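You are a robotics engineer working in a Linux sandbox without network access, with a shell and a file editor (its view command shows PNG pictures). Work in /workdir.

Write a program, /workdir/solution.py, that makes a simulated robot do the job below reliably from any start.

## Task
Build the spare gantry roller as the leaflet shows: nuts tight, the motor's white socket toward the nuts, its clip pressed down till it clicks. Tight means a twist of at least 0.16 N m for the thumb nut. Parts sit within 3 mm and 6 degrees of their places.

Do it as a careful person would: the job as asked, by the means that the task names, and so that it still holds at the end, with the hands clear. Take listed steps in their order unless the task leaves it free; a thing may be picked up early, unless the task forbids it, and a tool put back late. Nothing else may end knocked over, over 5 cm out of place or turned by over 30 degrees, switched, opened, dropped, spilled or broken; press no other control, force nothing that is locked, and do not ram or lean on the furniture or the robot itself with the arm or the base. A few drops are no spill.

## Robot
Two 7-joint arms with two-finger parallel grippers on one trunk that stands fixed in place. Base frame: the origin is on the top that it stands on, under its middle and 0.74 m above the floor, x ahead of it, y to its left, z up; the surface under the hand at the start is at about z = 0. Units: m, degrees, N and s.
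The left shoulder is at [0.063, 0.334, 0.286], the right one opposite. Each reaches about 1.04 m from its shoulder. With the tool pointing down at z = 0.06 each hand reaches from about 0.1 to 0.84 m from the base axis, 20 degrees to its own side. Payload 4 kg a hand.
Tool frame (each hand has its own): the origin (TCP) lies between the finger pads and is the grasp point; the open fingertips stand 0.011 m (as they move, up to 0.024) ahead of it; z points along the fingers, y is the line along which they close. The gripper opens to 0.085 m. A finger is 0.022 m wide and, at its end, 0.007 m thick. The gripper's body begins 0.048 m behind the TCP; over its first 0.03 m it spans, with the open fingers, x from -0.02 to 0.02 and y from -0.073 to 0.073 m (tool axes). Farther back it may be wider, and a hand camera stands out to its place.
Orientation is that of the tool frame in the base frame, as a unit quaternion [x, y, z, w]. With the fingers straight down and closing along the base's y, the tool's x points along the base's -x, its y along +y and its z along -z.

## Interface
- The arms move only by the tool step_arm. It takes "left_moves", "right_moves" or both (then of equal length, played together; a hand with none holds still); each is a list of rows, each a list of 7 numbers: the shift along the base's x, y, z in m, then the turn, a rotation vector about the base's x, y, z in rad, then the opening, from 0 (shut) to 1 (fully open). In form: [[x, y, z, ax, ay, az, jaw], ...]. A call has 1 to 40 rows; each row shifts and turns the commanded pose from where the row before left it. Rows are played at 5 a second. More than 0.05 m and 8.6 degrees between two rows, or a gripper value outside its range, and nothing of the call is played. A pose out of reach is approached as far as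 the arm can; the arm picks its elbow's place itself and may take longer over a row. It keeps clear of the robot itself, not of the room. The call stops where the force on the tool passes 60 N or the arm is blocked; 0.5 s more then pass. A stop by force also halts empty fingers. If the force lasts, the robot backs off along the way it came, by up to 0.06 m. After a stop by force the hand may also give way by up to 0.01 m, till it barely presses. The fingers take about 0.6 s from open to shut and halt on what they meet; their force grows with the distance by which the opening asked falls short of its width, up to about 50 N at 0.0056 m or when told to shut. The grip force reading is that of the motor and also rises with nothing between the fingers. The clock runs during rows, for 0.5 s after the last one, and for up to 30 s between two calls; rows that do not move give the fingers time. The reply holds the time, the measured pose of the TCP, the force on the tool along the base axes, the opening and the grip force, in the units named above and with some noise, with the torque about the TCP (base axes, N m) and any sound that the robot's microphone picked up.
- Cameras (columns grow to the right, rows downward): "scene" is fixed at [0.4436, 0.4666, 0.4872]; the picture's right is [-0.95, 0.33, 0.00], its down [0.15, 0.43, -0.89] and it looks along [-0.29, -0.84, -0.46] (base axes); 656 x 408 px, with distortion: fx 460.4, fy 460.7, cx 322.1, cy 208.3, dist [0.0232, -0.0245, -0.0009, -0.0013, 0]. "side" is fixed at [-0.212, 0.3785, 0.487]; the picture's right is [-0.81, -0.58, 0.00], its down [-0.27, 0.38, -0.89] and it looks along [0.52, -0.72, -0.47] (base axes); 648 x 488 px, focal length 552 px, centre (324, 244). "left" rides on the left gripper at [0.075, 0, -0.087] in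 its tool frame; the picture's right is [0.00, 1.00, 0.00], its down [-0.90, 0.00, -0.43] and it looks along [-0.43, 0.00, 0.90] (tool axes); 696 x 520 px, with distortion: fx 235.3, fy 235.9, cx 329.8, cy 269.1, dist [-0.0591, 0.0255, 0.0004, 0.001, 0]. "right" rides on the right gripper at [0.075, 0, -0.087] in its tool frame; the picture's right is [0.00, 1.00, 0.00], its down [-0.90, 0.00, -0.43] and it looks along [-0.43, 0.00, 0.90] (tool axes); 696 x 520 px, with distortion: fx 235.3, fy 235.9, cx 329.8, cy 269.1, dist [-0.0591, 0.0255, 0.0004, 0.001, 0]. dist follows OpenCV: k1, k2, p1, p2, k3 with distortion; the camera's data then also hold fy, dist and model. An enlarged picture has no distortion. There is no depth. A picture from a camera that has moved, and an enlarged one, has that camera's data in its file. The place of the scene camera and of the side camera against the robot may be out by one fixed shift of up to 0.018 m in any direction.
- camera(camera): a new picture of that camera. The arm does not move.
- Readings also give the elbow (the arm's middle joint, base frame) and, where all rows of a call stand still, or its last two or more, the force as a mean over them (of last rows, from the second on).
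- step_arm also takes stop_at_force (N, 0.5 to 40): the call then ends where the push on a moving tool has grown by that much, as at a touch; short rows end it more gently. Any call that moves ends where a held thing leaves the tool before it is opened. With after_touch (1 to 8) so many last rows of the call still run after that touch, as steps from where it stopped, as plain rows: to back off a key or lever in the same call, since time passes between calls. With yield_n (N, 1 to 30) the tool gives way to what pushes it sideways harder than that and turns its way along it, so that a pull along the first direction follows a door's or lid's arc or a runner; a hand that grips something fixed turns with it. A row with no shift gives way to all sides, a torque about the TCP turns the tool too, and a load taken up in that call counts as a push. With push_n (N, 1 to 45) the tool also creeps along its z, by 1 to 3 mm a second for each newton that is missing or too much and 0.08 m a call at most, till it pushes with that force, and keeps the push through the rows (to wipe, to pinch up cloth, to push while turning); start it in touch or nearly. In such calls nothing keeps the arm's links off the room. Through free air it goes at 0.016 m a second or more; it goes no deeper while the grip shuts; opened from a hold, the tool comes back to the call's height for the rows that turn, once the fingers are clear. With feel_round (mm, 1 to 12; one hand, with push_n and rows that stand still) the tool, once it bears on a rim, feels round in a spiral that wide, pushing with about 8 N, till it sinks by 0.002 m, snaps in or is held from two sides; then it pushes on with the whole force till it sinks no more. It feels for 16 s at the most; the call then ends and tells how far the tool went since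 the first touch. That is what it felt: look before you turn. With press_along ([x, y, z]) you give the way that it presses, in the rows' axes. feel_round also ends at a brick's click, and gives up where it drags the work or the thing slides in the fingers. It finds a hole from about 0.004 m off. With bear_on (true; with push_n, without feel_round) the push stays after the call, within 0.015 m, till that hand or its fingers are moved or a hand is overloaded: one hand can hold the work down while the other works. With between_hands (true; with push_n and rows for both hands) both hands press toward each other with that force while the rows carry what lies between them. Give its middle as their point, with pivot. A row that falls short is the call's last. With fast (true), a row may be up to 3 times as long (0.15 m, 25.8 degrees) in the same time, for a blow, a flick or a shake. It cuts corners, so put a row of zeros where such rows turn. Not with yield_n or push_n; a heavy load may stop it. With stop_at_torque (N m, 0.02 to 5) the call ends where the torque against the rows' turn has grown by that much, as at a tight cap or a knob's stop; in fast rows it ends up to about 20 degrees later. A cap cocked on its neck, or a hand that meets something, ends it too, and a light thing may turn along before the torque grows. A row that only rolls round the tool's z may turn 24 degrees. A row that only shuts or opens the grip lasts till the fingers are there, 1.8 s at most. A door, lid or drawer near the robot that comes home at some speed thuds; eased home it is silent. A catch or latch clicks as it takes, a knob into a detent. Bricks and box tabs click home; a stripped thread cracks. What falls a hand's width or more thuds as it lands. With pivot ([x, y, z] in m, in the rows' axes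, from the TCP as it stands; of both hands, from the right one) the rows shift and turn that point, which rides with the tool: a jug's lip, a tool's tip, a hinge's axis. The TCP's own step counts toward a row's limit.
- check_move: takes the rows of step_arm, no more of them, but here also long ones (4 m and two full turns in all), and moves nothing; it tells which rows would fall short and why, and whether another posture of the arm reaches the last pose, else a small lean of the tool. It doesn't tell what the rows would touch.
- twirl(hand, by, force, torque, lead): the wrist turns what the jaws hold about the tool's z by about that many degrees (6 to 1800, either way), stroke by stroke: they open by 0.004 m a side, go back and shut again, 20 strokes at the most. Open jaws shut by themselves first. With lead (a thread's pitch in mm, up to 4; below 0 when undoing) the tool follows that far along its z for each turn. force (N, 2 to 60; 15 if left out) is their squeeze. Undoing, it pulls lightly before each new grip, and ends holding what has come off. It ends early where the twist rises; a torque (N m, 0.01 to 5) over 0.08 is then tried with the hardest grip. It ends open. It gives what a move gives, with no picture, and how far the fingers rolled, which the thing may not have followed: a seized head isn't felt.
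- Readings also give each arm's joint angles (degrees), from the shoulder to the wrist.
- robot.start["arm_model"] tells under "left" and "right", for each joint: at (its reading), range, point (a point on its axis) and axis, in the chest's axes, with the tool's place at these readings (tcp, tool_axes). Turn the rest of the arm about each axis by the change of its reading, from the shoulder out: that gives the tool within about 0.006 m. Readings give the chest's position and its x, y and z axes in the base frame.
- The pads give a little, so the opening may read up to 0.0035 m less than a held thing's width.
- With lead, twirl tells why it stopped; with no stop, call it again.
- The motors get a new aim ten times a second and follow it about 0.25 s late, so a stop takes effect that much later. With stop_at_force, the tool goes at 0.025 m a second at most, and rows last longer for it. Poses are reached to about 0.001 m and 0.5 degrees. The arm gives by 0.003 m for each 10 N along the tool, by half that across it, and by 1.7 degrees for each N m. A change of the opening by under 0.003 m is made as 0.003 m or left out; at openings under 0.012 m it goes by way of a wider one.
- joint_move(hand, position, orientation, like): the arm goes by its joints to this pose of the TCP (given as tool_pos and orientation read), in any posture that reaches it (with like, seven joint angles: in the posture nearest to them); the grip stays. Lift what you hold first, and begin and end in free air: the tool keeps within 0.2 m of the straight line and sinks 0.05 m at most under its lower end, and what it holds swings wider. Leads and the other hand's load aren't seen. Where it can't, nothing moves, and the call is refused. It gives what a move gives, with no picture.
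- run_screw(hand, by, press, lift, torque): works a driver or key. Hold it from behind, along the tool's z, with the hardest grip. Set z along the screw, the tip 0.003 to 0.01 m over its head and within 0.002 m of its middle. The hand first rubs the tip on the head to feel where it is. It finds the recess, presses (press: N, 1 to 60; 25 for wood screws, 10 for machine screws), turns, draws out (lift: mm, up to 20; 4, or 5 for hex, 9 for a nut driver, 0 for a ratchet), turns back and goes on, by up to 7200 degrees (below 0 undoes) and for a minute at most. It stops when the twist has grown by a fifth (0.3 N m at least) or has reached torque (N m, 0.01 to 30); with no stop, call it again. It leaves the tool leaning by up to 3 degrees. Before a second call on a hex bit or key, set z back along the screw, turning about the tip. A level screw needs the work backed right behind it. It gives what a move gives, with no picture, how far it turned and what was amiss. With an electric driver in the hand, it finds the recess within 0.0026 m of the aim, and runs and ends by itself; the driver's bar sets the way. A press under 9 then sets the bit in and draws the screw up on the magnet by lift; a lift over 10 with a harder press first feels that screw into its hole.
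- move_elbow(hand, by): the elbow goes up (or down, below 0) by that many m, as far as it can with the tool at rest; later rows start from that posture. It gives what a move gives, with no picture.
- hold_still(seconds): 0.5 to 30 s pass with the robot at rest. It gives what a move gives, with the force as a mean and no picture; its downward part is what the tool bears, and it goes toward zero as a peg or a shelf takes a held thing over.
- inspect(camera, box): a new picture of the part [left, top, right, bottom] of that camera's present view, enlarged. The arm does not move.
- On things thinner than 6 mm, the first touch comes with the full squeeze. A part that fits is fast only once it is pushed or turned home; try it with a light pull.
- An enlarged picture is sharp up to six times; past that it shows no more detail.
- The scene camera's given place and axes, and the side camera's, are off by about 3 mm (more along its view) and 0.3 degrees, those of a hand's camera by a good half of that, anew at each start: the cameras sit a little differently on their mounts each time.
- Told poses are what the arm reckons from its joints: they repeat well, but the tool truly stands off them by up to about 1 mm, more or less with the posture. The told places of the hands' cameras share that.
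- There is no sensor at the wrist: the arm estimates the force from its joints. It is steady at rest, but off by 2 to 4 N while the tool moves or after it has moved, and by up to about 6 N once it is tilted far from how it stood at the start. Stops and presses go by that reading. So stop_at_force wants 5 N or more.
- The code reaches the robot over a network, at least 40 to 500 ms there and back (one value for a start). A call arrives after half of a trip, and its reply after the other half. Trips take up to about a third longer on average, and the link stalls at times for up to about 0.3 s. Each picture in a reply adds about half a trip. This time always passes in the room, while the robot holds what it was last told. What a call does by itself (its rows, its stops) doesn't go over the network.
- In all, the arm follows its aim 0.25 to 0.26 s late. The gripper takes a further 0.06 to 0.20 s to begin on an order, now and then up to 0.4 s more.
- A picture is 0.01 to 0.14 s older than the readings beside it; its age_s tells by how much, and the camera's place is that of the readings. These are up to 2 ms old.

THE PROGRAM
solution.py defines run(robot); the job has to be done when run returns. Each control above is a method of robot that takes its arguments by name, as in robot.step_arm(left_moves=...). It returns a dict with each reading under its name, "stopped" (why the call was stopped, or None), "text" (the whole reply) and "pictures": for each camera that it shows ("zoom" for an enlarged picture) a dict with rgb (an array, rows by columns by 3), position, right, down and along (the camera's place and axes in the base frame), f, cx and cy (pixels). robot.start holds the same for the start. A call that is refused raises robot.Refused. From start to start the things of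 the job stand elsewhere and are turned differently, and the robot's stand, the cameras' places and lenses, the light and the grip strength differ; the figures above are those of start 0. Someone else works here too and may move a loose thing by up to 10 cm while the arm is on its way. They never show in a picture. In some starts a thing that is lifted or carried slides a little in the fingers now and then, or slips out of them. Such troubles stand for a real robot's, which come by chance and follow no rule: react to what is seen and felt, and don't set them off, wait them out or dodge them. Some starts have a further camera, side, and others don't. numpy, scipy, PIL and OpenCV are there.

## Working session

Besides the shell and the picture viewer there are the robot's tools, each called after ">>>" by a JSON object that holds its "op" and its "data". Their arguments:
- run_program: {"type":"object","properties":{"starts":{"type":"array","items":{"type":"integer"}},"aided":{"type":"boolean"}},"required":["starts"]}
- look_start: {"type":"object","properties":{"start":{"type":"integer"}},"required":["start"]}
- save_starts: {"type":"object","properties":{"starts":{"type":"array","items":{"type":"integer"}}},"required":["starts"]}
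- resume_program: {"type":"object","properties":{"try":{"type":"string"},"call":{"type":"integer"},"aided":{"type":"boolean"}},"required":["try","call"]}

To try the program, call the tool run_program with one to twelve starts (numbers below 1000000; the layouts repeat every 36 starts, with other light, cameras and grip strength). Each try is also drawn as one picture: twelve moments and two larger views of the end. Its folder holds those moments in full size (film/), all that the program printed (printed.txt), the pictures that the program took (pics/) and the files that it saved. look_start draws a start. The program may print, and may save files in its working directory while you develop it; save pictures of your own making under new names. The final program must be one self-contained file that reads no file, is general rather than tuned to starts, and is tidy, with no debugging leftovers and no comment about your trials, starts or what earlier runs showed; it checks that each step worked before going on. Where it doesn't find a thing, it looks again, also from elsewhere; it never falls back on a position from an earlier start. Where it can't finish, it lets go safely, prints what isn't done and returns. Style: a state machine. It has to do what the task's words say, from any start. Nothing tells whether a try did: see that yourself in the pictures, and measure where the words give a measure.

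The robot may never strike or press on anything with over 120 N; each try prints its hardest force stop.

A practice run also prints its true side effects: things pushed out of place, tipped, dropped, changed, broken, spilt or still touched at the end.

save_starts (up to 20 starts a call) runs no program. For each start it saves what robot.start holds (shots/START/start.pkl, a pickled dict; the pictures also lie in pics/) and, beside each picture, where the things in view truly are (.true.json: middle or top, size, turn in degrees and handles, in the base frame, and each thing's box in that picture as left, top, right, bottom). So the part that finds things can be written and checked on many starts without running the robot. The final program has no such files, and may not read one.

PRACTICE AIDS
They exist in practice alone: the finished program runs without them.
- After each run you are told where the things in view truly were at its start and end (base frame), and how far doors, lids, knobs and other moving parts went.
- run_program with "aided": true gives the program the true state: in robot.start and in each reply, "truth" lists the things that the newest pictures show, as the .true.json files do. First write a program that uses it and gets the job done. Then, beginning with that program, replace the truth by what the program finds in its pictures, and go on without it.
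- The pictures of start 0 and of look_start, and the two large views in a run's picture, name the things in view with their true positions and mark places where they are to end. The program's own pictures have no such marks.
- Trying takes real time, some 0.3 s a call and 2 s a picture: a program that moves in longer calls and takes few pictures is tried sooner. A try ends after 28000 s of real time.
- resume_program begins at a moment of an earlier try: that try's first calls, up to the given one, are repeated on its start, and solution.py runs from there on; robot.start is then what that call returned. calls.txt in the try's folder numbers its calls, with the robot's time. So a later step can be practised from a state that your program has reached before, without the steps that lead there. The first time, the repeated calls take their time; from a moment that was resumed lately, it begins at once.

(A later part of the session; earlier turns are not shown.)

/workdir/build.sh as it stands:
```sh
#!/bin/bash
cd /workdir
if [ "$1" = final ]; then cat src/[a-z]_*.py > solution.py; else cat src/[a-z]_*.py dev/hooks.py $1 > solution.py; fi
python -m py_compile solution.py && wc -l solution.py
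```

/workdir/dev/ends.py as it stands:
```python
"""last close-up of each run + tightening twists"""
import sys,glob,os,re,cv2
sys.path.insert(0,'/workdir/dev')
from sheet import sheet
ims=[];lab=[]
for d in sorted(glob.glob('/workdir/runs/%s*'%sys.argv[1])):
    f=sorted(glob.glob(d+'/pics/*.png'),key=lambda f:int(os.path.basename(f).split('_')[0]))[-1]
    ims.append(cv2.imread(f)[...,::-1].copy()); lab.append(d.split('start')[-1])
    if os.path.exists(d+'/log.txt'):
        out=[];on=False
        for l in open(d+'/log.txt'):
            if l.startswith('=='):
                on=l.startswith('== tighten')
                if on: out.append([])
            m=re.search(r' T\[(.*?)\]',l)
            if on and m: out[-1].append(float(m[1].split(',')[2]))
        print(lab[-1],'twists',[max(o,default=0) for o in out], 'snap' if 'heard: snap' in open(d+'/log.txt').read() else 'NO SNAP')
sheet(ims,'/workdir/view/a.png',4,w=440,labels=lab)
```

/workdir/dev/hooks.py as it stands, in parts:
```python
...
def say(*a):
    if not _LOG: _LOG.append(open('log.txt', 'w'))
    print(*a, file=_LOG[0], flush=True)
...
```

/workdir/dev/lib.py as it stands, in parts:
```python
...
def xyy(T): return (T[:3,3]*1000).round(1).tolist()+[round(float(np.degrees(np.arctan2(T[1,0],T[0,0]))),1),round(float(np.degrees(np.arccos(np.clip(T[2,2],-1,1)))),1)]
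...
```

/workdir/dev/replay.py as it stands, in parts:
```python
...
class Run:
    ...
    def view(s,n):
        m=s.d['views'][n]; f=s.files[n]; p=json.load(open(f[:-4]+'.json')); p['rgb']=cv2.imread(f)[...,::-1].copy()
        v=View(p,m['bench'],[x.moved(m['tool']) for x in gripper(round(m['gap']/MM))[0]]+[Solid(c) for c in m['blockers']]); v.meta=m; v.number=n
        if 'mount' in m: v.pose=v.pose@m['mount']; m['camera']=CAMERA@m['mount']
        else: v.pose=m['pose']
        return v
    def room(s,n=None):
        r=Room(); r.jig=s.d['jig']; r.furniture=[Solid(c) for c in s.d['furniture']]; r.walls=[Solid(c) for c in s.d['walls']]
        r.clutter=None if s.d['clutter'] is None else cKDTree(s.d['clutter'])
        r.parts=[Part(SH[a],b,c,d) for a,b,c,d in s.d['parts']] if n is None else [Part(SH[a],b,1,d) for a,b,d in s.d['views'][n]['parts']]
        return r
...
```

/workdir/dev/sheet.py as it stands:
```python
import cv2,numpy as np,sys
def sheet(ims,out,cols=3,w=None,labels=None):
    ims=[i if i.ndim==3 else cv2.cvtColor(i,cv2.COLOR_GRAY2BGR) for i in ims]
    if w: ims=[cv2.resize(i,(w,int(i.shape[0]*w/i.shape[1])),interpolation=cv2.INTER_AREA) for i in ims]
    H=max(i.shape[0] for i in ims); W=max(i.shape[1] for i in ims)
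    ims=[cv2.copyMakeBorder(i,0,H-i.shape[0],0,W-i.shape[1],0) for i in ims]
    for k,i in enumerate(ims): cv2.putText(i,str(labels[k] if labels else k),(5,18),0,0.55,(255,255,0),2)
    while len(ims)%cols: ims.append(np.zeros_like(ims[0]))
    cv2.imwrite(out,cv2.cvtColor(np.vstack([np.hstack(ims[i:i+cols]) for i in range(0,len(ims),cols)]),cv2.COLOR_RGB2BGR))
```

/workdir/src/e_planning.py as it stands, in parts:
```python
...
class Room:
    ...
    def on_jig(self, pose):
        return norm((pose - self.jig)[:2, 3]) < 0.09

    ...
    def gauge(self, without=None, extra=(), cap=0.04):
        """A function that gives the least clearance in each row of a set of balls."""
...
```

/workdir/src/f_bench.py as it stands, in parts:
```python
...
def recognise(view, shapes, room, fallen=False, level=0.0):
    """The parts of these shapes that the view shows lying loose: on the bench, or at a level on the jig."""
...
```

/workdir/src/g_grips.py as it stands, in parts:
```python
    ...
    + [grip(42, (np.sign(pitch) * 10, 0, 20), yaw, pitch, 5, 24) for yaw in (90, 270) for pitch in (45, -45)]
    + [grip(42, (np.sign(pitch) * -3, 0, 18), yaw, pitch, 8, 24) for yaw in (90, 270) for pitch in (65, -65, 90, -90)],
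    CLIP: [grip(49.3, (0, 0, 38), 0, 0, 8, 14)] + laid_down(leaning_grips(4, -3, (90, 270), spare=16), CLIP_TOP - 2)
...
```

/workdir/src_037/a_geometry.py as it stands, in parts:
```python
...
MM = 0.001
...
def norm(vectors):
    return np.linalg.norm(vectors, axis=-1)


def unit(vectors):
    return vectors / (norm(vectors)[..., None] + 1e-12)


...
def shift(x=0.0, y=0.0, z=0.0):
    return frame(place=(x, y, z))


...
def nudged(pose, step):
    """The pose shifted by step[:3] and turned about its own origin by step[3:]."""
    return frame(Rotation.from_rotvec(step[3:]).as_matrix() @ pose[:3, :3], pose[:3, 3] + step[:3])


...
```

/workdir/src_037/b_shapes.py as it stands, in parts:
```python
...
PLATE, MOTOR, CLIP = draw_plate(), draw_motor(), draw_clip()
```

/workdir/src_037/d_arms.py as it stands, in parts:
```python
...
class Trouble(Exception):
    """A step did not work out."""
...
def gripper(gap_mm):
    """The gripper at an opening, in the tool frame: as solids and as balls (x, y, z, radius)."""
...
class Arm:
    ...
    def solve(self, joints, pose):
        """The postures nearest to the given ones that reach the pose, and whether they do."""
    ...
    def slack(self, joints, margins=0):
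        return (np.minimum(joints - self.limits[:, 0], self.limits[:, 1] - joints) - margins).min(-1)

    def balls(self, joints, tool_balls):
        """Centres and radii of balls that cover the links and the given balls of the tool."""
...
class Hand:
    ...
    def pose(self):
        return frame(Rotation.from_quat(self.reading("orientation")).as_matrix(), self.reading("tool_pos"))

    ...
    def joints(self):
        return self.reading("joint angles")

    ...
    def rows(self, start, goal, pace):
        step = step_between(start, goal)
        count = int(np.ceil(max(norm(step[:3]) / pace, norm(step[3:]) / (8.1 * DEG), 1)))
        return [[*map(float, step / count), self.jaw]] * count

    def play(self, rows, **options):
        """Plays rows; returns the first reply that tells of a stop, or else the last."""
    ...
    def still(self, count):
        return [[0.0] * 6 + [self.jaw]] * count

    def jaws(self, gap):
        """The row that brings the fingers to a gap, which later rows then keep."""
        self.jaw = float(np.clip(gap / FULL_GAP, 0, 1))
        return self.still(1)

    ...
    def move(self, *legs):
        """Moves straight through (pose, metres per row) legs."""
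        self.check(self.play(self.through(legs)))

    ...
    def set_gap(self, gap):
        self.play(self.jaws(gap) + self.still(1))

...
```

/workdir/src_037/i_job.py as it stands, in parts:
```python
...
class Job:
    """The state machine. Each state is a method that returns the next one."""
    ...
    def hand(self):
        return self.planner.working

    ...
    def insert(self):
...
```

```bash
cd /workdir; sed -i 's/(np.sign(pitch) \* -3, 0, 18)/(np.sign(pitch) * -3, 0, 15)/' src/g_grips.py; cat > /tmp/a.py <<'E'
import sys; sys.path.insert(0,'/workdir/dev')
from replay import *
import time
run,after,p=[('037_start191',430,(395,-122)),('037_start214',424,(22,-87))][int(sys.argv[1])]
r=Run(run); k=0; t=time.time()
for n in sorted(r.files):
    if n>after and r.d['views'][n]['zoom'] and k<90:
        k+=1; v=r.view(n); room=r.room(n)
        for q in recognise(v,[MOTOR],room,True):
            true=norm(q.pose[:2,3]/MM-p)<12
            print('TRUE ' if true else 'ghost',n,'%.2f'%q.score,np.round(xyy(q.pose)).astype(int),'roll %.0f'%np.degrees(np.arctan2(q.pose[2,1],q.pose[2,0])))
print((time.time()-t)/k)
E
python /tmp/a.py 0 > /tmp/o0.txt & python /tmp/a.py 1 > /tmp/o1.txt; wait; cat /tmp/o0.txt /tmp/o1.txt
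```

```text
TRUE  435 0.70 [ 394 -124   26    7   91] roll -17
ghost 438 0.53 [ 380 -102   61  -58  104] roll -25
TRUE  440 0.76 [ 394 -124   26   -4   88] roll -17
TRUE  443 0.69 [ 395 -122   22  -23   85] roll -11
TRUE  444 0.71 [ 394 -124   27    0   89] roll -17
TRUE  462 0.55 [ 395 -121   19   13   93] roll -19
TRUE  470 0.64 [ 394 -124   25    2   90] roll -18
TRUE  472 0.55 [ 395 -121   15   19   94] roll -17
ghost 540 0.53 [388 -79  19 179  89] roll -128
TRUE  550 0.59 [ 394 -124   27 -176   90] roll 73
TRUE  560 0.58 [ 395 -125   25 -176   90] roll 74
TRUE  579 0.60 [ 394 -124   26    6   91] roll -17
TRUE  583 0.60 [ 394 -124   26 -175   89] roll 73
TRUE  590 0.65 [ 394 -125   26 -176   90] roll 73
3.152740648057726
TRUE  429 0.64 [ 21 -86  20 134  82] roll -0
TRUE  436 0.63 [ 21 -86  19 134  82] roll -0
TRUE  439 0.66 [ 22 -86  20 132  81] roll 0
TRUE  493 0.64 [ 22 -88  21 136  81] roll -0
TRUE  504 0.72 [ 22 -87  20 134  81] roll 0
TRUE  508 0.61 [ 22 -87  21 134  81] roll -0
TRUE  518 0.72 [ 20 -87  20 134  81] roll -0
TRUE  542 0.71 [ 22 -86  20 135  81] roll -0
TRUE  546 0.61 [ 22 -86  21 134  81] roll -0
TRUE  549 0.67 [ 22 -86  20 136  81] roll -0
TRUE  589 0.57 [ 21 -88  18 133  80] roll 0
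2.7922199858559504
```

```bash
cd /workdir; cat resume.sh; ls runs/037_start191 | grep -E "cp_4[23]"; ls runs/037_start214 | grep -E "cp_(31|42)"; (timeout 3000 python dev/mc2.py 2 0 $(seq 0 35) > /tmp/m4.txt 2>&1 &) ; ./resume.sh 037_start191 431
```

```text
#!/bin/bash
# ./resume.sh RUN CALL [extra.py]: builds a solution that goes on from that checkpoint
cd /workdir
f=$(ls runs/$1*/cp_$2_*.z | head -1); echo $f
python - "$f" > dev/_resume.py <<'X'
import sys, base64
print("\n_BLOB = %r" % base64.b64encode(open(sys.argv[1],'rb').read()))
print("""
def _run(robot):
    import base64
    job, state = _load(base64.b64decode(_BLOB), robot)
    _go(job, state)
def _go(job, state):
    if hasattr(job, 'work'): return job.work(getattr(job, state))
    state = getattr(job, state)
    while state: state = state()
""")
X
cat $3 /dev/null >> dev/_resume.py
./build.sh dev/_resume.py
cp_423_choose.z
cp_430_recover.z
cp_431_seek.z
cp_315_choose.z
cp_425_choose.z
cp_425_recover.z
cp_425_seek.z
cp_42_choose.z
runs/037_start191/cp_431_seek.z
2560 solution.py
```

>>> {"op": "resume_program", "data": {"try": "037_start191", "call": 431}}

```text
start 191: the program ran to its end; ended at 1235 s after 50 calls; force stops 0; side effects: none; picture: runs/038_start191/film.png
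truly, at the start (base frame, m): spacer middle [0.381, 0.325, 0.005], turned -143.0 degrees; spacer middle [0.3, 0.117, 0.005], turned -73.0 degrees; grooved wheel middle [0.399, -0.094, 0.007], turned -155.0 degrees; spacer middle [0.321, 0.345, 0.005], turned -68.0 degrees; spacer middle [0.177, -0.055, 0.005], turned 177.0 degrees; grooved wheel middle [0.148, 0.338, 0.007], turned -11.0 degrees; spacer middle [0.282, -0.161, 0.005], turned -134.0 degrees; spacer middle [0.133, -0.078, 0.005], turned -108.0 degrees; grooved wheel middle [0.197, 0.088, 0.007], turned -159.0 degrees; belt idler middle [0.257, 0.283, 0.006], turned 138.0 degrees; belt idler middle [0.305, 0.271, 0.006], turned -38.0 degrees; motor plate middle [0.158, -0.199, 0.013], turned 178.0 degrees; stepper motor middle [0.391, -0.266, 0.038], turned 8.0 degrees; thumb nut middle [0.18, -0.433, 0.009], turned -84.0 degrees; thumb nut middle [0.334, -0.336, 0.009], turned -167.0 degrees; thumb nut middle [0.176, -0.305, 0.009], turned -95.0 degrees
truly, at the end (base frame, m): spacer middle [0.282, 0.013, 0.045], turned 170.0 degrees; spacer middle [0.281, -0.071, 0.021], turned -92.0 degrees; grooved wheel middle [0.281, -0.071, 0.033], turned -127.0 degrees; spacer middle [0.281, -0.071, 0.045], turned -131.0 degrees; spacer middle [0.282, 0.012, 0.021], turned 140.0 degrees; grooved wheel middle [0.229, -0.029, 0.033], turned -11.0 degrees; spacer middle [0.229, -0.029, 0.045], turned 110.0 degrees; spacer middle [0.23, -0.029, 0.021], turned -123.0 degrees; grooved wheel middle [0.282, 0.012, 0.033], turned -160.0 degrees; belt idler middle [0.307, -0.016, 0.037], turned 125.0 degrees; belt idler middle [0.307, -0.044, 0.037], turned -69.0 degrees; motor plate middle [0.284, -0.03, 0.061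], turned -91.0 degrees; stepper motor middle [0.326, -0.03, 0.067], turned -90.0 degrees; thumb nut middle [0.28, -0.072, 0.067], turned 18.0 degrees; thumb nut middle [0.282, 0.012, 0.067], turned 150.0 degrees; thumb nut middle [0.23, -0.029, 0.067], turned 154.0 degrees
The clip has clicked; the gantry roller is built.
```

```bash
cd /workdir; grep -E "^(plan|locate|held|inserted|on_seat|TROUBLE|parts)" runs/038_start191/log.txt | cut -c1-170; python dev/ends.py 038; cat /tmp/m4.txt | cut -c1-150; cp src/*.py /tmp/; ./resume.sh 037_start214 425
```

```text
parts clip 353,-417,10/90 0.87; motor 394,-123,26/90 0.69
plan motor [394.2, -123.8, 26.7, 6.1, 90.6] right pitch 45 cost 54.3 pick 15.6 place 0.1 [50. 57. -0. 69. 20. 97. 45.] [-10.  45.   0.  92. -24.  84. 156.] ASIDE [399.7, 
locate motor [394.5, -124.0, 26.8, -176.2, 90.3] [  0.3  -0.3   0.1   6.5 -89.8   0.6] sup0.84 col0.85 seen1.00
plan motor [394.5, -124.0, 26.8, -176.2, 90.3] right pitch -45 cost 37.7 pick 2.2 place 5.4 [  50.   57.   -0.   69.   20.   98. -134.] [ 64.  53.   0.  68.  19. 100.  23
locate motor [394.7, -123.6, 27.9, -175.9, 90.5] [ 0.2  0.4  1.1 -0.3  0.9  0.3] sup0.78 col1.00 seen1.00
held motor [ 0.3 -0.3  1.3  0.5  0.   0.2] sup0.83 col0.86 seen0.68
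inserted [ 0.1 -0.2  0.4  0.1  0.3  0.3] entry 9.2
on_seat motor True [ 1.2 -0.8 -0.4 -0.   0.6 -0.7] [0.84 0.93 0.84]
plan clip [353.2, -417.0, 10.5, -7.7, 90.0] right pitch -90 cost 48.7 pick 0.1 place 0.1 [-23.  21.  -0. 128.   0.  31. 100.] [  8.  26.  -0. 118.   0.  36. 127.] ASIDE [
locate clip [353.8, -416.2, 11.1, 35.5, 89.9] [ 0.6  0.8  0.6 -0.1  0.  -0. ] sup0.91 col1.00 seen1.00
held clip [ 0.6 -0.1  0.6 -0.  -0.5 -0. ] sup0.81 col1.00 seen0.94
inserted [ 0.3  0.1  0.2  0.1  0.1 -0.1] entry 5.0
plan clip [399.7, -250.3, 9.9, -73.9, 90.0] right pitch -45 cost 25.6 pick 0.1 place 5.3 [-12.  51.   0.  86. -23.  84. 158.] [ 83.  22.  -1. 131.  70.  49.  38.] 
locate clip [401.0, -250.7, 11.2, -161.7, 90.1] [ 1.3 -0.4  1.3 -0.   0.1 -0.3] sup0.91 col1.00 seen1.00
held clip [ 0.6  0.1  0.6 -0.1  1.2  0.2] sup0.85 col1.00 seen1.00
inserted [ 0.1 -0.1  1.5  0.2  0.2  0.3] entry 48.0
on_seat clip True [ 0.8  0.4  2.6 -0.6  0.6 -0.6] [0.81 1.   0.91]
191 twists [] snap
0 ok aside-nut [57s]
1 ok aside-nut*2 [73s]
2 ok <verify: the idler is not on its seat>*2 ARMS approach -8 ARMS approach -58 ARMS approach -98 ARMS approach -62 ARMS approach -32 ARMS approach -
3 ok aside-nut [33s]
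4 ok aside-nut aside-clip [39s]
5 ok  [34s]
6 ok aside-clip [24s]
7 FAIL aside-nut <choose: no way to take the nut>*13 GAVEUP [[221.0, -419.0, 9.0, -166.6, 0.0, 0]] [94s]
8 ok aside-nut aside-clip [36s]
9 ok aside-clip [28s]
10 ok <approach: no clear route for the right arm>*2 aside-clip [50s]
11 ok aside-nut*2 aside-clip [53s]
12 ok  [40s]
13 ok aside-nut aside-clip [36s]
14 ok aside-clip [29s]
15 ok aside-clip [32s]
16 ok aside-nut aside-clip [53s]
17 ok aside-clip [39s]
18 ok aside-nut [46s]
19 ok <verify: no arm can get there> aside-nut*3 aside-motor aside-clip [114s]
20 ok aside-nut*2 aside-clip [67s]
21 ok aside-nut [33s]
22 ok aside-nut aside-clip [32s]
23 ok aside-clip [31s]
24 ok aside-nut aside-clip [35s]
25 ok aside-plate aside-nut aside-motor*4 aside-clip [55s]
26 ok aside-motor aside-clip [26s]
27 ok aside-clip [44s]
28 ok aside-nut [66s]
29 ok aside-nut*2 aside-motor aside-clip [61s]
30 ok  [43s]
31 ok aside-nut [50s]
32 ok aside-nut*2 [54s]
33 ok aside-clip [35s]
34 ok aside-nut*2 [52s]
35 ok aside-plate aside-nut aside-clip [71s]
runs/037_start214/cp_425_choose.z
2560 solution.py
```

View /workdir/view/a.png

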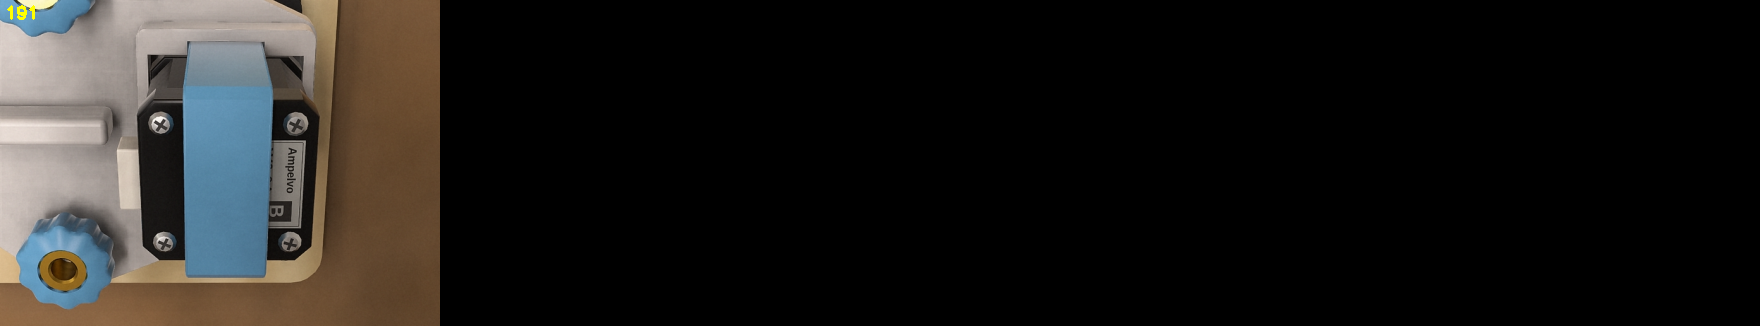

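>>> {"op": "resume_program", "data": {"try": "037_start214", "call": 425}}

```text
start 214: the program ran to its end; ended at 1036 s after 51 calls; force stops 0; side effects: none; picture: runs/039_start214/film.png
truly, at the start (base frame, m): spacer middle [0.409, -0.026, 0.005], turned -108.0 degrees; spacer middle [0.038, 0.258, 0.005], turned -175.0 degrees; grooved wheel middle [0.117, 0.173, 0.007], turned -42.0 degrees; spacer middle [0.275, 0.34, 0.005], turned 108.0 degrees; spacer middle [0.458, 0.281, 0.005], turned -33.0 degrees; grooved wheel middle [0.327, 0.241, 0.007], turned -102.0 degrees; spacer middle [0.117, -0.024, 0.005], turned -108.0 degrees; spacer middle [0.385, 0.321, 0.005], turned -1.0 degrees; grooved wheel middle [0.392, 0.078, 0.007], turned -46.0 degrees; belt idler middle [0.376, 0.228, 0.006], turned -48.0 degrees; belt idler middle [0.137, -0.072, 0.006], turned -45.0 degrees; motor plate middle [0.293, -0.245, 0.025], turned -71.0 degrees; stepper motor middle [0.11, -0.174, 0.038], turned 39.0 degrees; thumb nut middle [0.073, -0.24, 0.009], turned -156.0 degrees; thumb nut middle [0.131, -0.407, 0.009], turned -39.0 degrees; thumb nut middle [0.238, -0.471, 0.009], turned 175.0 degrees
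truly, at the end (base frame, m): spacer middle [0.282, 0.012, 0.021], turned -94.0 degrees; grooved wheel middle [0.281, -0.072, 0.033], turned -87.0 degrees; spacer middle [0.282, 0.012, 0.045], turned 92.0 degrees; spacer middle [0.23, -0.029, 0.021], turned -65.0 degrees; grooved wheel middle [0.23, -0.029, 0.033], turned -110.0 degrees; spacer middle [0.28, -0.072, 0.021], turned -110.0 degrees; spacer middle [0.28, -0.072, 0.045], turned 29.0 degrees; grooved wheel middle [0.282, 0.012, 0.033], turned -34.0 degrees; belt idler middle [0.307, -0.016, 0.037], turned -64.0 degrees; belt idler middle [0.307, -0.044, 0.037], turned -30.0 degrees; motor plate middle [0.284, -0.03, 0.061], turned -91.0 degrees; stepper motor middle [0.326, -0.031, 0.067], turned -91.0 degrees; thumb nut middle [0.23, -0.029, 0.067], turned 106.0 degrees; thumb nut middle [0.281, -0.072, 0.067], turned 54.0 degrees; thumb nut middle [0.282, 0.012, 0.067], turned 104.0 degrees; motor clip middle [0.329, -0.031, 0.084], turned 89.0 degrees
The clip has clicked; the gantry roller is built.
```

```bash
cd /workdir
grep -E "^(plan|locate|held|inserted|on_seat|TROUBLE|parts)" runs/039_start214/log.txt | cut -c1-150; cat dev/drops.py dev/quick.py
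```

```text
parts clip 373,-223,10/90 0.87; motor 21,-85,20/81 0.67
plan motor [21.4, -85.9, 20.4, 134.0, 81.5] left pitch 30 cost 23.3 pick 0.7 place 2.8 [ 76.  63.  -0.  60. -23. 103. -25.] [ 40.  44.   0.  76. -19. 
locate motor [22.1, -86.5, 20.6, 133.3, 81.4] [ 0.7 -0.6  0.2 -0.2  0.   0.1] sup0.86 col0.90 seen1.00
held motor [-0.1  0.   0.2 -0.1  0.6  0. ] sup0.92 col0.96 seen0.92
inserted [0.1 0.1 0.8 0.1 0.4 0.2] entry 9.2
on_seat motor True [ 1.1 -0.7 -0.8 -0.   0.2 -1. ] [0.95 1.   1.  ]
plan clip [373.1, -223.7, 10.5, 66.6, 90.4] left pitch -90 cost 45.2 pick 0.1 place 0.1 [57. 53. -0. 60. -0. 66. 77.] [ 25.  21.  -0. 127.   0.  31. 1
locate clip [373.1, -223.9, 10.8, 59.2, 90.3] [ 0.  -0.2  0.3  0.1 -0.   0.1] sup0.92 col1.00 seen1.00
held clip [-0.7  0.   1.  -0.1 -0.9  0.3] sup0.85 col0.97 seen0.94
inserted [-0.3  0.   0.9  0.3 -0.1 -0.2] entry 5.0
plan clip [320.7, 170.6, 9.9, 16.1, 90.0] left pitch -45 cost 24.8 pick 0.5 place 4.7 [-15.  45. -15. 105. -21.  66. 150.] [ 83.  27.  -2. 120.  66.  
locate clip [321.0, 171.4, 10.7, -2.8, 89.9] [ 0.3  0.8  0.8 -0.  -0.1 -0.1] sup0.92 col1.00 seen1.00
held clip [ 0.4  0.   0.1 -0.3  1.5 -0. ] sup0.83 col1.00 seen0.94
inserted [ 0.  -0.1  1.4  0.1 -0.  -0.2] entry 48.0
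on_seat clip True [ 0.8 -1.2  0.   0.1 -0.2 -1. ] [0.9  1.   0.87]
# practice only: lets parts fall on purpose to exercise the recovery
import os as _os
_R = np.random.default_rng(int(_tm.time() * 1000) % 100000 + _os.getpid())
_DROPPED = set()
_bring = Job.bring
def bring(self):
    key, shape = len(self.todo), self.plan.part.shape
    if key in _DROPPED or not self.plan.to_seat: return _bring(self)
    _DROPPED.add(key)
    if _R.random() > {IDLER: .5, SPACER: .5, WHEEL: .5, NUT: .6}.get(shape, .5): return _bring(self)
    hand = self.hand; over = _R.random() < .25
    if over: _bring(self)
    a = _R.uniform(0, 2 * np.pi); d = np.array([np.cos(a), np.sin(a), 0])
    goal = nudged(hand.order, np.r_[d * _R.uniform(0.02, 0.05) + (0, 0, 0.01), _R.normal(size=3) * (.25, .25, 0) * (shape in ROUND or .5)])
    c, r = hand.arm.balls(hand.arm.solve(hand.joints[None], shift(*0.03 * d) @ goal)[0], gripper(50)[1])
    if self.room.gauge(self.plan.part)(c, r)[0] < 0.012: goal, d = hand.order, 0 * d
    hand.move((goal, 0.02))
    hand.jaws(hand.gap + 0.008)
    hand.play(hand.rows(hand.order, shift(*0.03 * d) @ hand.order, 0.008) + hand.still(2))
    hand.set_gap(0)
    say('DROP', shape.name, 'over' if over else '', xyy(hand.pose @ self.in_hand))
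    raise Trouble("dropped on purpose")
Job.bring = bring
# only the third nut is run down
_run_down = Job.run_down
def run_down(self):
    if self.wanted(NUT) > 1:
        self.withdraw(self.plan.place, 0.02)
        part = self.plan.part; part.pose, part.seated = shift(z=0.0065) @ self.seat, True
        self.todo.pop(0); self.setbacks, self.unfinished = 0, None
        return self.choose
    return _run_down(self)
Job.run_down = run_down
```

```bash
cd /workdir; cat > dev/drops2.py <<'E'
# practice only: lets the big parts fall again and again
import os as _os, collections as _co
_R = np.random.default_rng(int(_tm.time() * 1000) % 100000 + _os.getpid())
_COUNT = _co.Counter(); _TIMES = {MOTOR: 0, CLIP: 10, PLATE: 6}
_bring = Job.bring
def bring(self):
    shape = self.plan.part.shape
    if _COUNT[shape] >= _TIMES.get(shape, 0): return _bring(self)
    _COUNT[shape] += 1; hand = self.hand; self.setbacks = 0; self.room.tried.clear()
    if _R.random() < .5 or norm((hand.pose - self.room.jig)[:2, 3]) > .25:
        _bring(self)
    a = _R.uniform(0, 2 * np.pi); d = np.array([np.cos(a), np.sin(a), 0])
    away = unit((hand.pose - self.room.jig)[:3, 3] * (.3, 1, 0)) * .13 * self.room.on_jig(hand.pose @ self.in_hand) * (_R.random() < .8)
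    goal = nudged(hand.order, np.r_[away + d * _R.uniform(0.0, 0.03) + (0, 0, 0.02), _R.normal(size=3) * (.25, .25, .25)])
    q, ok = hand.arm.solve(hand.joints[None], shift(*0.03 * d) @ goal)
    if self.room.gauge(self.plan.part)(*hand.arm.balls(q, gripper(70)[1]))[0] < 0.012 or hand.arm.slack(q)[0] < 3: goal, d = hand.order, 0 * d
    hand.move((goal, 0.02))
    hand.jaws(hand.gap + 0.008)
    hand.play(hand.rows(hand.order, shift(*0.03 * d) @ hand.order, 0.01) + hand.still(2))
    hand.set_gap(0)
    say('DROP', shape.name, xyy(hand.pose @ self.in_hand))
    raise Trouble("dropped on purpose")
Job.bring = bring
E
./resume.sh 037_start214 425 dev/drops2.py
```

```text
runs/037_start214/cp_425_choose.z
2583 solution.py
```

>>> {"op": "resume_program", "data": {"try": "037_start214", "call": 425}}

```text
start 214: the program ran to its end; ended at 1726 s after 544 calls; force stops 0; side effects: none; picture: runs/040_start214/film.png
truly, at the start (base frame, m): spacer middle [0.409, -0.026, 0.005], turned -108.0 degrees; spacer middle [0.038, 0.258, 0.005], turned -175.0 degrees; grooved wheel middle [0.117, 0.173, 0.007], turned -42.0 degrees; spacer middle [0.275, 0.34, 0.005], turned 108.0 degrees; spacer middle [0.458, 0.281, 0.005], turned -33.0 degrees; grooved wheel middle [0.327, 0.241, 0.007], turned -102.0 degrees; spacer middle [0.117, -0.024, 0.005], turned -108.0 degrees; spacer middle [0.385, 0.321, 0.005], turned -1.0 degrees; grooved wheel middle [0.392, 0.078, 0.007], turned -46.0 degrees; belt idler middle [0.376, 0.228, 0.006], turned -48.0 degrees; belt idler middle [0.137, -0.072, 0.006], turned -45.0 degrees; motor plate middle [0.293, -0.245, 0.025], turned -71.0 degrees; stepper motor middle [0.11, -0.174, 0.038], turned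 39.0 degrees; thumb nut middle [0.073, -0.24, 0.009], turned -156.0 degrees; thumb nut middle [0.131, -0.407, 0.009], turned -39.0 degrees; thumb nut middle [0.238, -0.471, 0.009], turned 175.0 degrees
truly, at the end (base frame, m): spacer middle [0.282, 0.012, 0.021], turned -94.0 degrees; spacer middle [0.229, -0.029, 0.045], turned -163.0 degrees; grooved wheel middle [0.28, -0.072, 0.033], turned -87.0 degrees; spacer middle [0.282, 0.012, 0.045], turned 91.0 degrees; spacer middle [0.229, -0.029, 0.021], turned -65.0 degrees; grooved wheel middle [0.229, -0.029, 0.033], turned -110.0 degrees; grooved wheel middle [0.282, 0.012, 0.033], turned -34.0 degrees; belt idler middle [0.307, -0.016, 0.037], turned -64.0 degrees; motor plate middle [0.284, -0.03, 0.061], turned -91.0 degrees; stepper motor middle [0.326, -0.031, 0.067], turned -91.0 degrees; thumb nut middle [0.23, -0.029, 0.067], turned 105.0 degrees; thumb nut middle [0.28, -0.072, 0.067], turned 53.0 degrees; thumb nut middle [0.282, 0.012, 0.067], turned 104.0 degrees; motor clip middle [0.32, -0.03, 0.086], turned 89.0 degrees; motor block middle [0.26, -0.395, 0.015], turned -90.0 degrees; plate rest middle [0.299, -0.243, 0.007], turned -70.0 degrees
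bring: dropped on purpose
bring: dropped on purpose
bring: dropped on purpose
bring: dropped on purpose
verify: no clear route for the left arm
approach: the clip is not where it was
bring: dropped on purpose
bring: dropped on purpose
bring: dropped on purpose
bring: dropped on purpose
bring: dropped on purpose
bring: dropped on purpose
verify: the clip is not on its seat
seek: no clip is to be seen
seek: no clip is to be seen
seek: no clip is to be seen
seek: no clip is to be seen
seek: no clip is to be seen
seek: no clip is to be seen
seek: no clip is to be seen
seek: no clip is to be seen
seek: no clip is to be seen
seek: no clip is to be seen
seek: no clip is to be seen
Not done: clip
```

```bash
cd /workdir && ls runs | tail -12 && tail -60 runs/040_start214/log.txt | cut -c1-220
```

```text
036_start172
037_start189
037_start191
037_start193
037_start201
037_start202
037_start204
037_start205
037_start214
038_start191
039_start214
040_start214
#917 t1666.9 r800 cpu0.0 inspect left
#918 t1666.9 r802 cpu0.5 inspect left
#919 t1666.9 r803 cpu0.8 inspect left
#920 t1666.9 r805 cpu0.8 inspect left
#921 t1672.3 r807 cpu1.2 joint_move right  -> [ 355.3 -483.1  462.7] F[0.2, 0.7, 0.2] gap85.3 gf0 q[  -7  -10   27   90   -9   84 -152] off2
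#922 t1674.5 r809 cpu0.0 joint_move left  -> [ 280.2 -150.3  329.1] F[-0.3, -1.8, -0.2] gap85.3 gf0 q[65 31 -1 61  1 88 69] off1
#923 t1674.5 r809 cpu0.0 camera left
#924 t1674.5 r810 cpu0.0 inspect left
#925 t1674.5 r811 cpu0.5 inspect left
#926 t1674.5 r812 cpu0.4 inspect left
#927 t1679.7 r815 cpu0.9 joint_move left  -> [280.4 250.7 329.7] F[0.8, -1.4, -0.7] gap85.3 gf0 q[ 20 -10   1 111   0  79  25] off1
#928 t1679.7 r816 cpu0.0 camera left
#929 t1679.7 r816 cpu0.0 inspect left
#930 t1679.7 r817 cpu0.5 inspect left
#931 t1685.4 r821 cpu0.7 joint_move right  -> [ 280.5 -349.4  330. ] F[1.7, -0.5, 1.4] gap85.3 gf0 q[ -4 -12   1 113   0  80 -85] off1
#932 t1685.4 r821 cpu0.0 camera right
#933 t1685.4 r822 cpu0.0 inspect right
#934 t1685.4 r823 cpu0.3 inspect right
#935 t1685.4 r823 cpu0.3 inspect right
#936 t1685.4 r824 cpu0.4 inspect right
TROUBLE in seek : no clip is to be seen
== recover
== choose
== seek
#937 t1691.0 r827 cpu0.9 joint_move right  -> [280.  -49.2 249.7] F[0.7, -0.8, -0.5] gap85.3 gf0 q[ 51  10  -1 106   0  64 -52] off1
#938 t1691.0 r828 cpu0.0 camera right
#939 t1691.0 r828 cpu0.0 inspect right
#940 t1694.2 r831 cpu1.4 joint_move left  -> [330.6 365.5 437.8] F[1.2, -2.0, 0.0] gap85.3 gf0 q[ 16 -23  15 103   6  77  26] off1
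#941 t1695.8 r832 cpu0.0 joint_move right  -> [280.5  51.6 249.5] F[1.4, -1.7, 0.8] gap85.3 gf0 q[ 59  21  -1  91   1  68 -61] off1
#942 t1695.8 r833 cpu0.0 camera right
#943 t1695.8 r833 cpu0.0 inspect right
#944 t1695.8 r835 cpu0.7 inspect right
#945 t1699.5 r837 cpu1.3 joint_move right  -> [280.4 -49.6 329.8] F[0.3, 0.5, -0.6] gap85.3 gf0 q[ 52   7   1  95   0  78 -52] off1
#946 t1699.5 r838 cpu0.0 camera right
#947 t1699.5 r838 cpu0.0 inspect right
#948 t1699.5 r840 cpu0.8 inspect right
#949 t1703.5 r843 cpu1.4 joint_move right  -> [180.6 -49.5 330.2] F[2.5, -0.4, 0.2] gap85.3 gf0 q[ 60   0  -7 102   0  78 -67] off7
#950 t1703.5 r843 cpu0.0 camera right
#951 t1703.5 r844 cpu0.0 inspect right
#952 t1703.5 r846 cpu0.8 inspect right
#953 t1703.5 r847 cpu0.6 inspect right
#954 t1703.5 r849 cpu0.6 inspect right
#955 t1710.9 r852 cpu1.2 joint_move right  -> [ 380.3 -349.9  329.7] F[1.5, 0.5, 0.6] gap85.3 gf0 q[  1   2   5 101   0  78 -86] off5
#956 t1710.9 r853 cpu0.0 camera right
#957 t1710.9 r854 cpu0.0 inspect right
#958 t1710.9 r855 cpu0.4 inspect right
#959 t1714.2 r857 cpu0.8 joint_move left  -> [385.7 534.3 590.6] F[-0.2, 0.1, -0.9] gap85.3 gf0 q[ 16 -19  32  79  13  77  27] off2
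#960 t1718.2 r859 cpu0.0 joint_move right  -> [281.1 250.6 329.5] F[2.3, -0.7, -0.5] gap85.3 gf0 q[ 69  49  -2  27   2 104 -70] off2
#961 t1718.2 r860 cpu0.0 camera right
#962 t1718.2 r860 cpu0.0 inspect right
#963 t1718.2 r861 cpu0.3 inspect right
#964 t1718.2 r862 cpu0.3 inspect right
#965 t1725.2 r867 cpu1.6 joint_move right  -> [ 280.1 -348.7  329.8] F[1.8, 0.3, 0.3] gap85.3 gf0 q[ -6 -12   0 113   0  79 -84] off0
#966 t1725.2 r868 cpu0.0 camera right
#967 t1725.2 r868 cpu0.0 inspect right
#968 t1725.2 r869 cpu0.2 inspect right
#969 t1725.2 r870 cpu0.2 inspect right
TROUBLE in seek : no clip is to be seen
== give_up
MAXRSS 260
```

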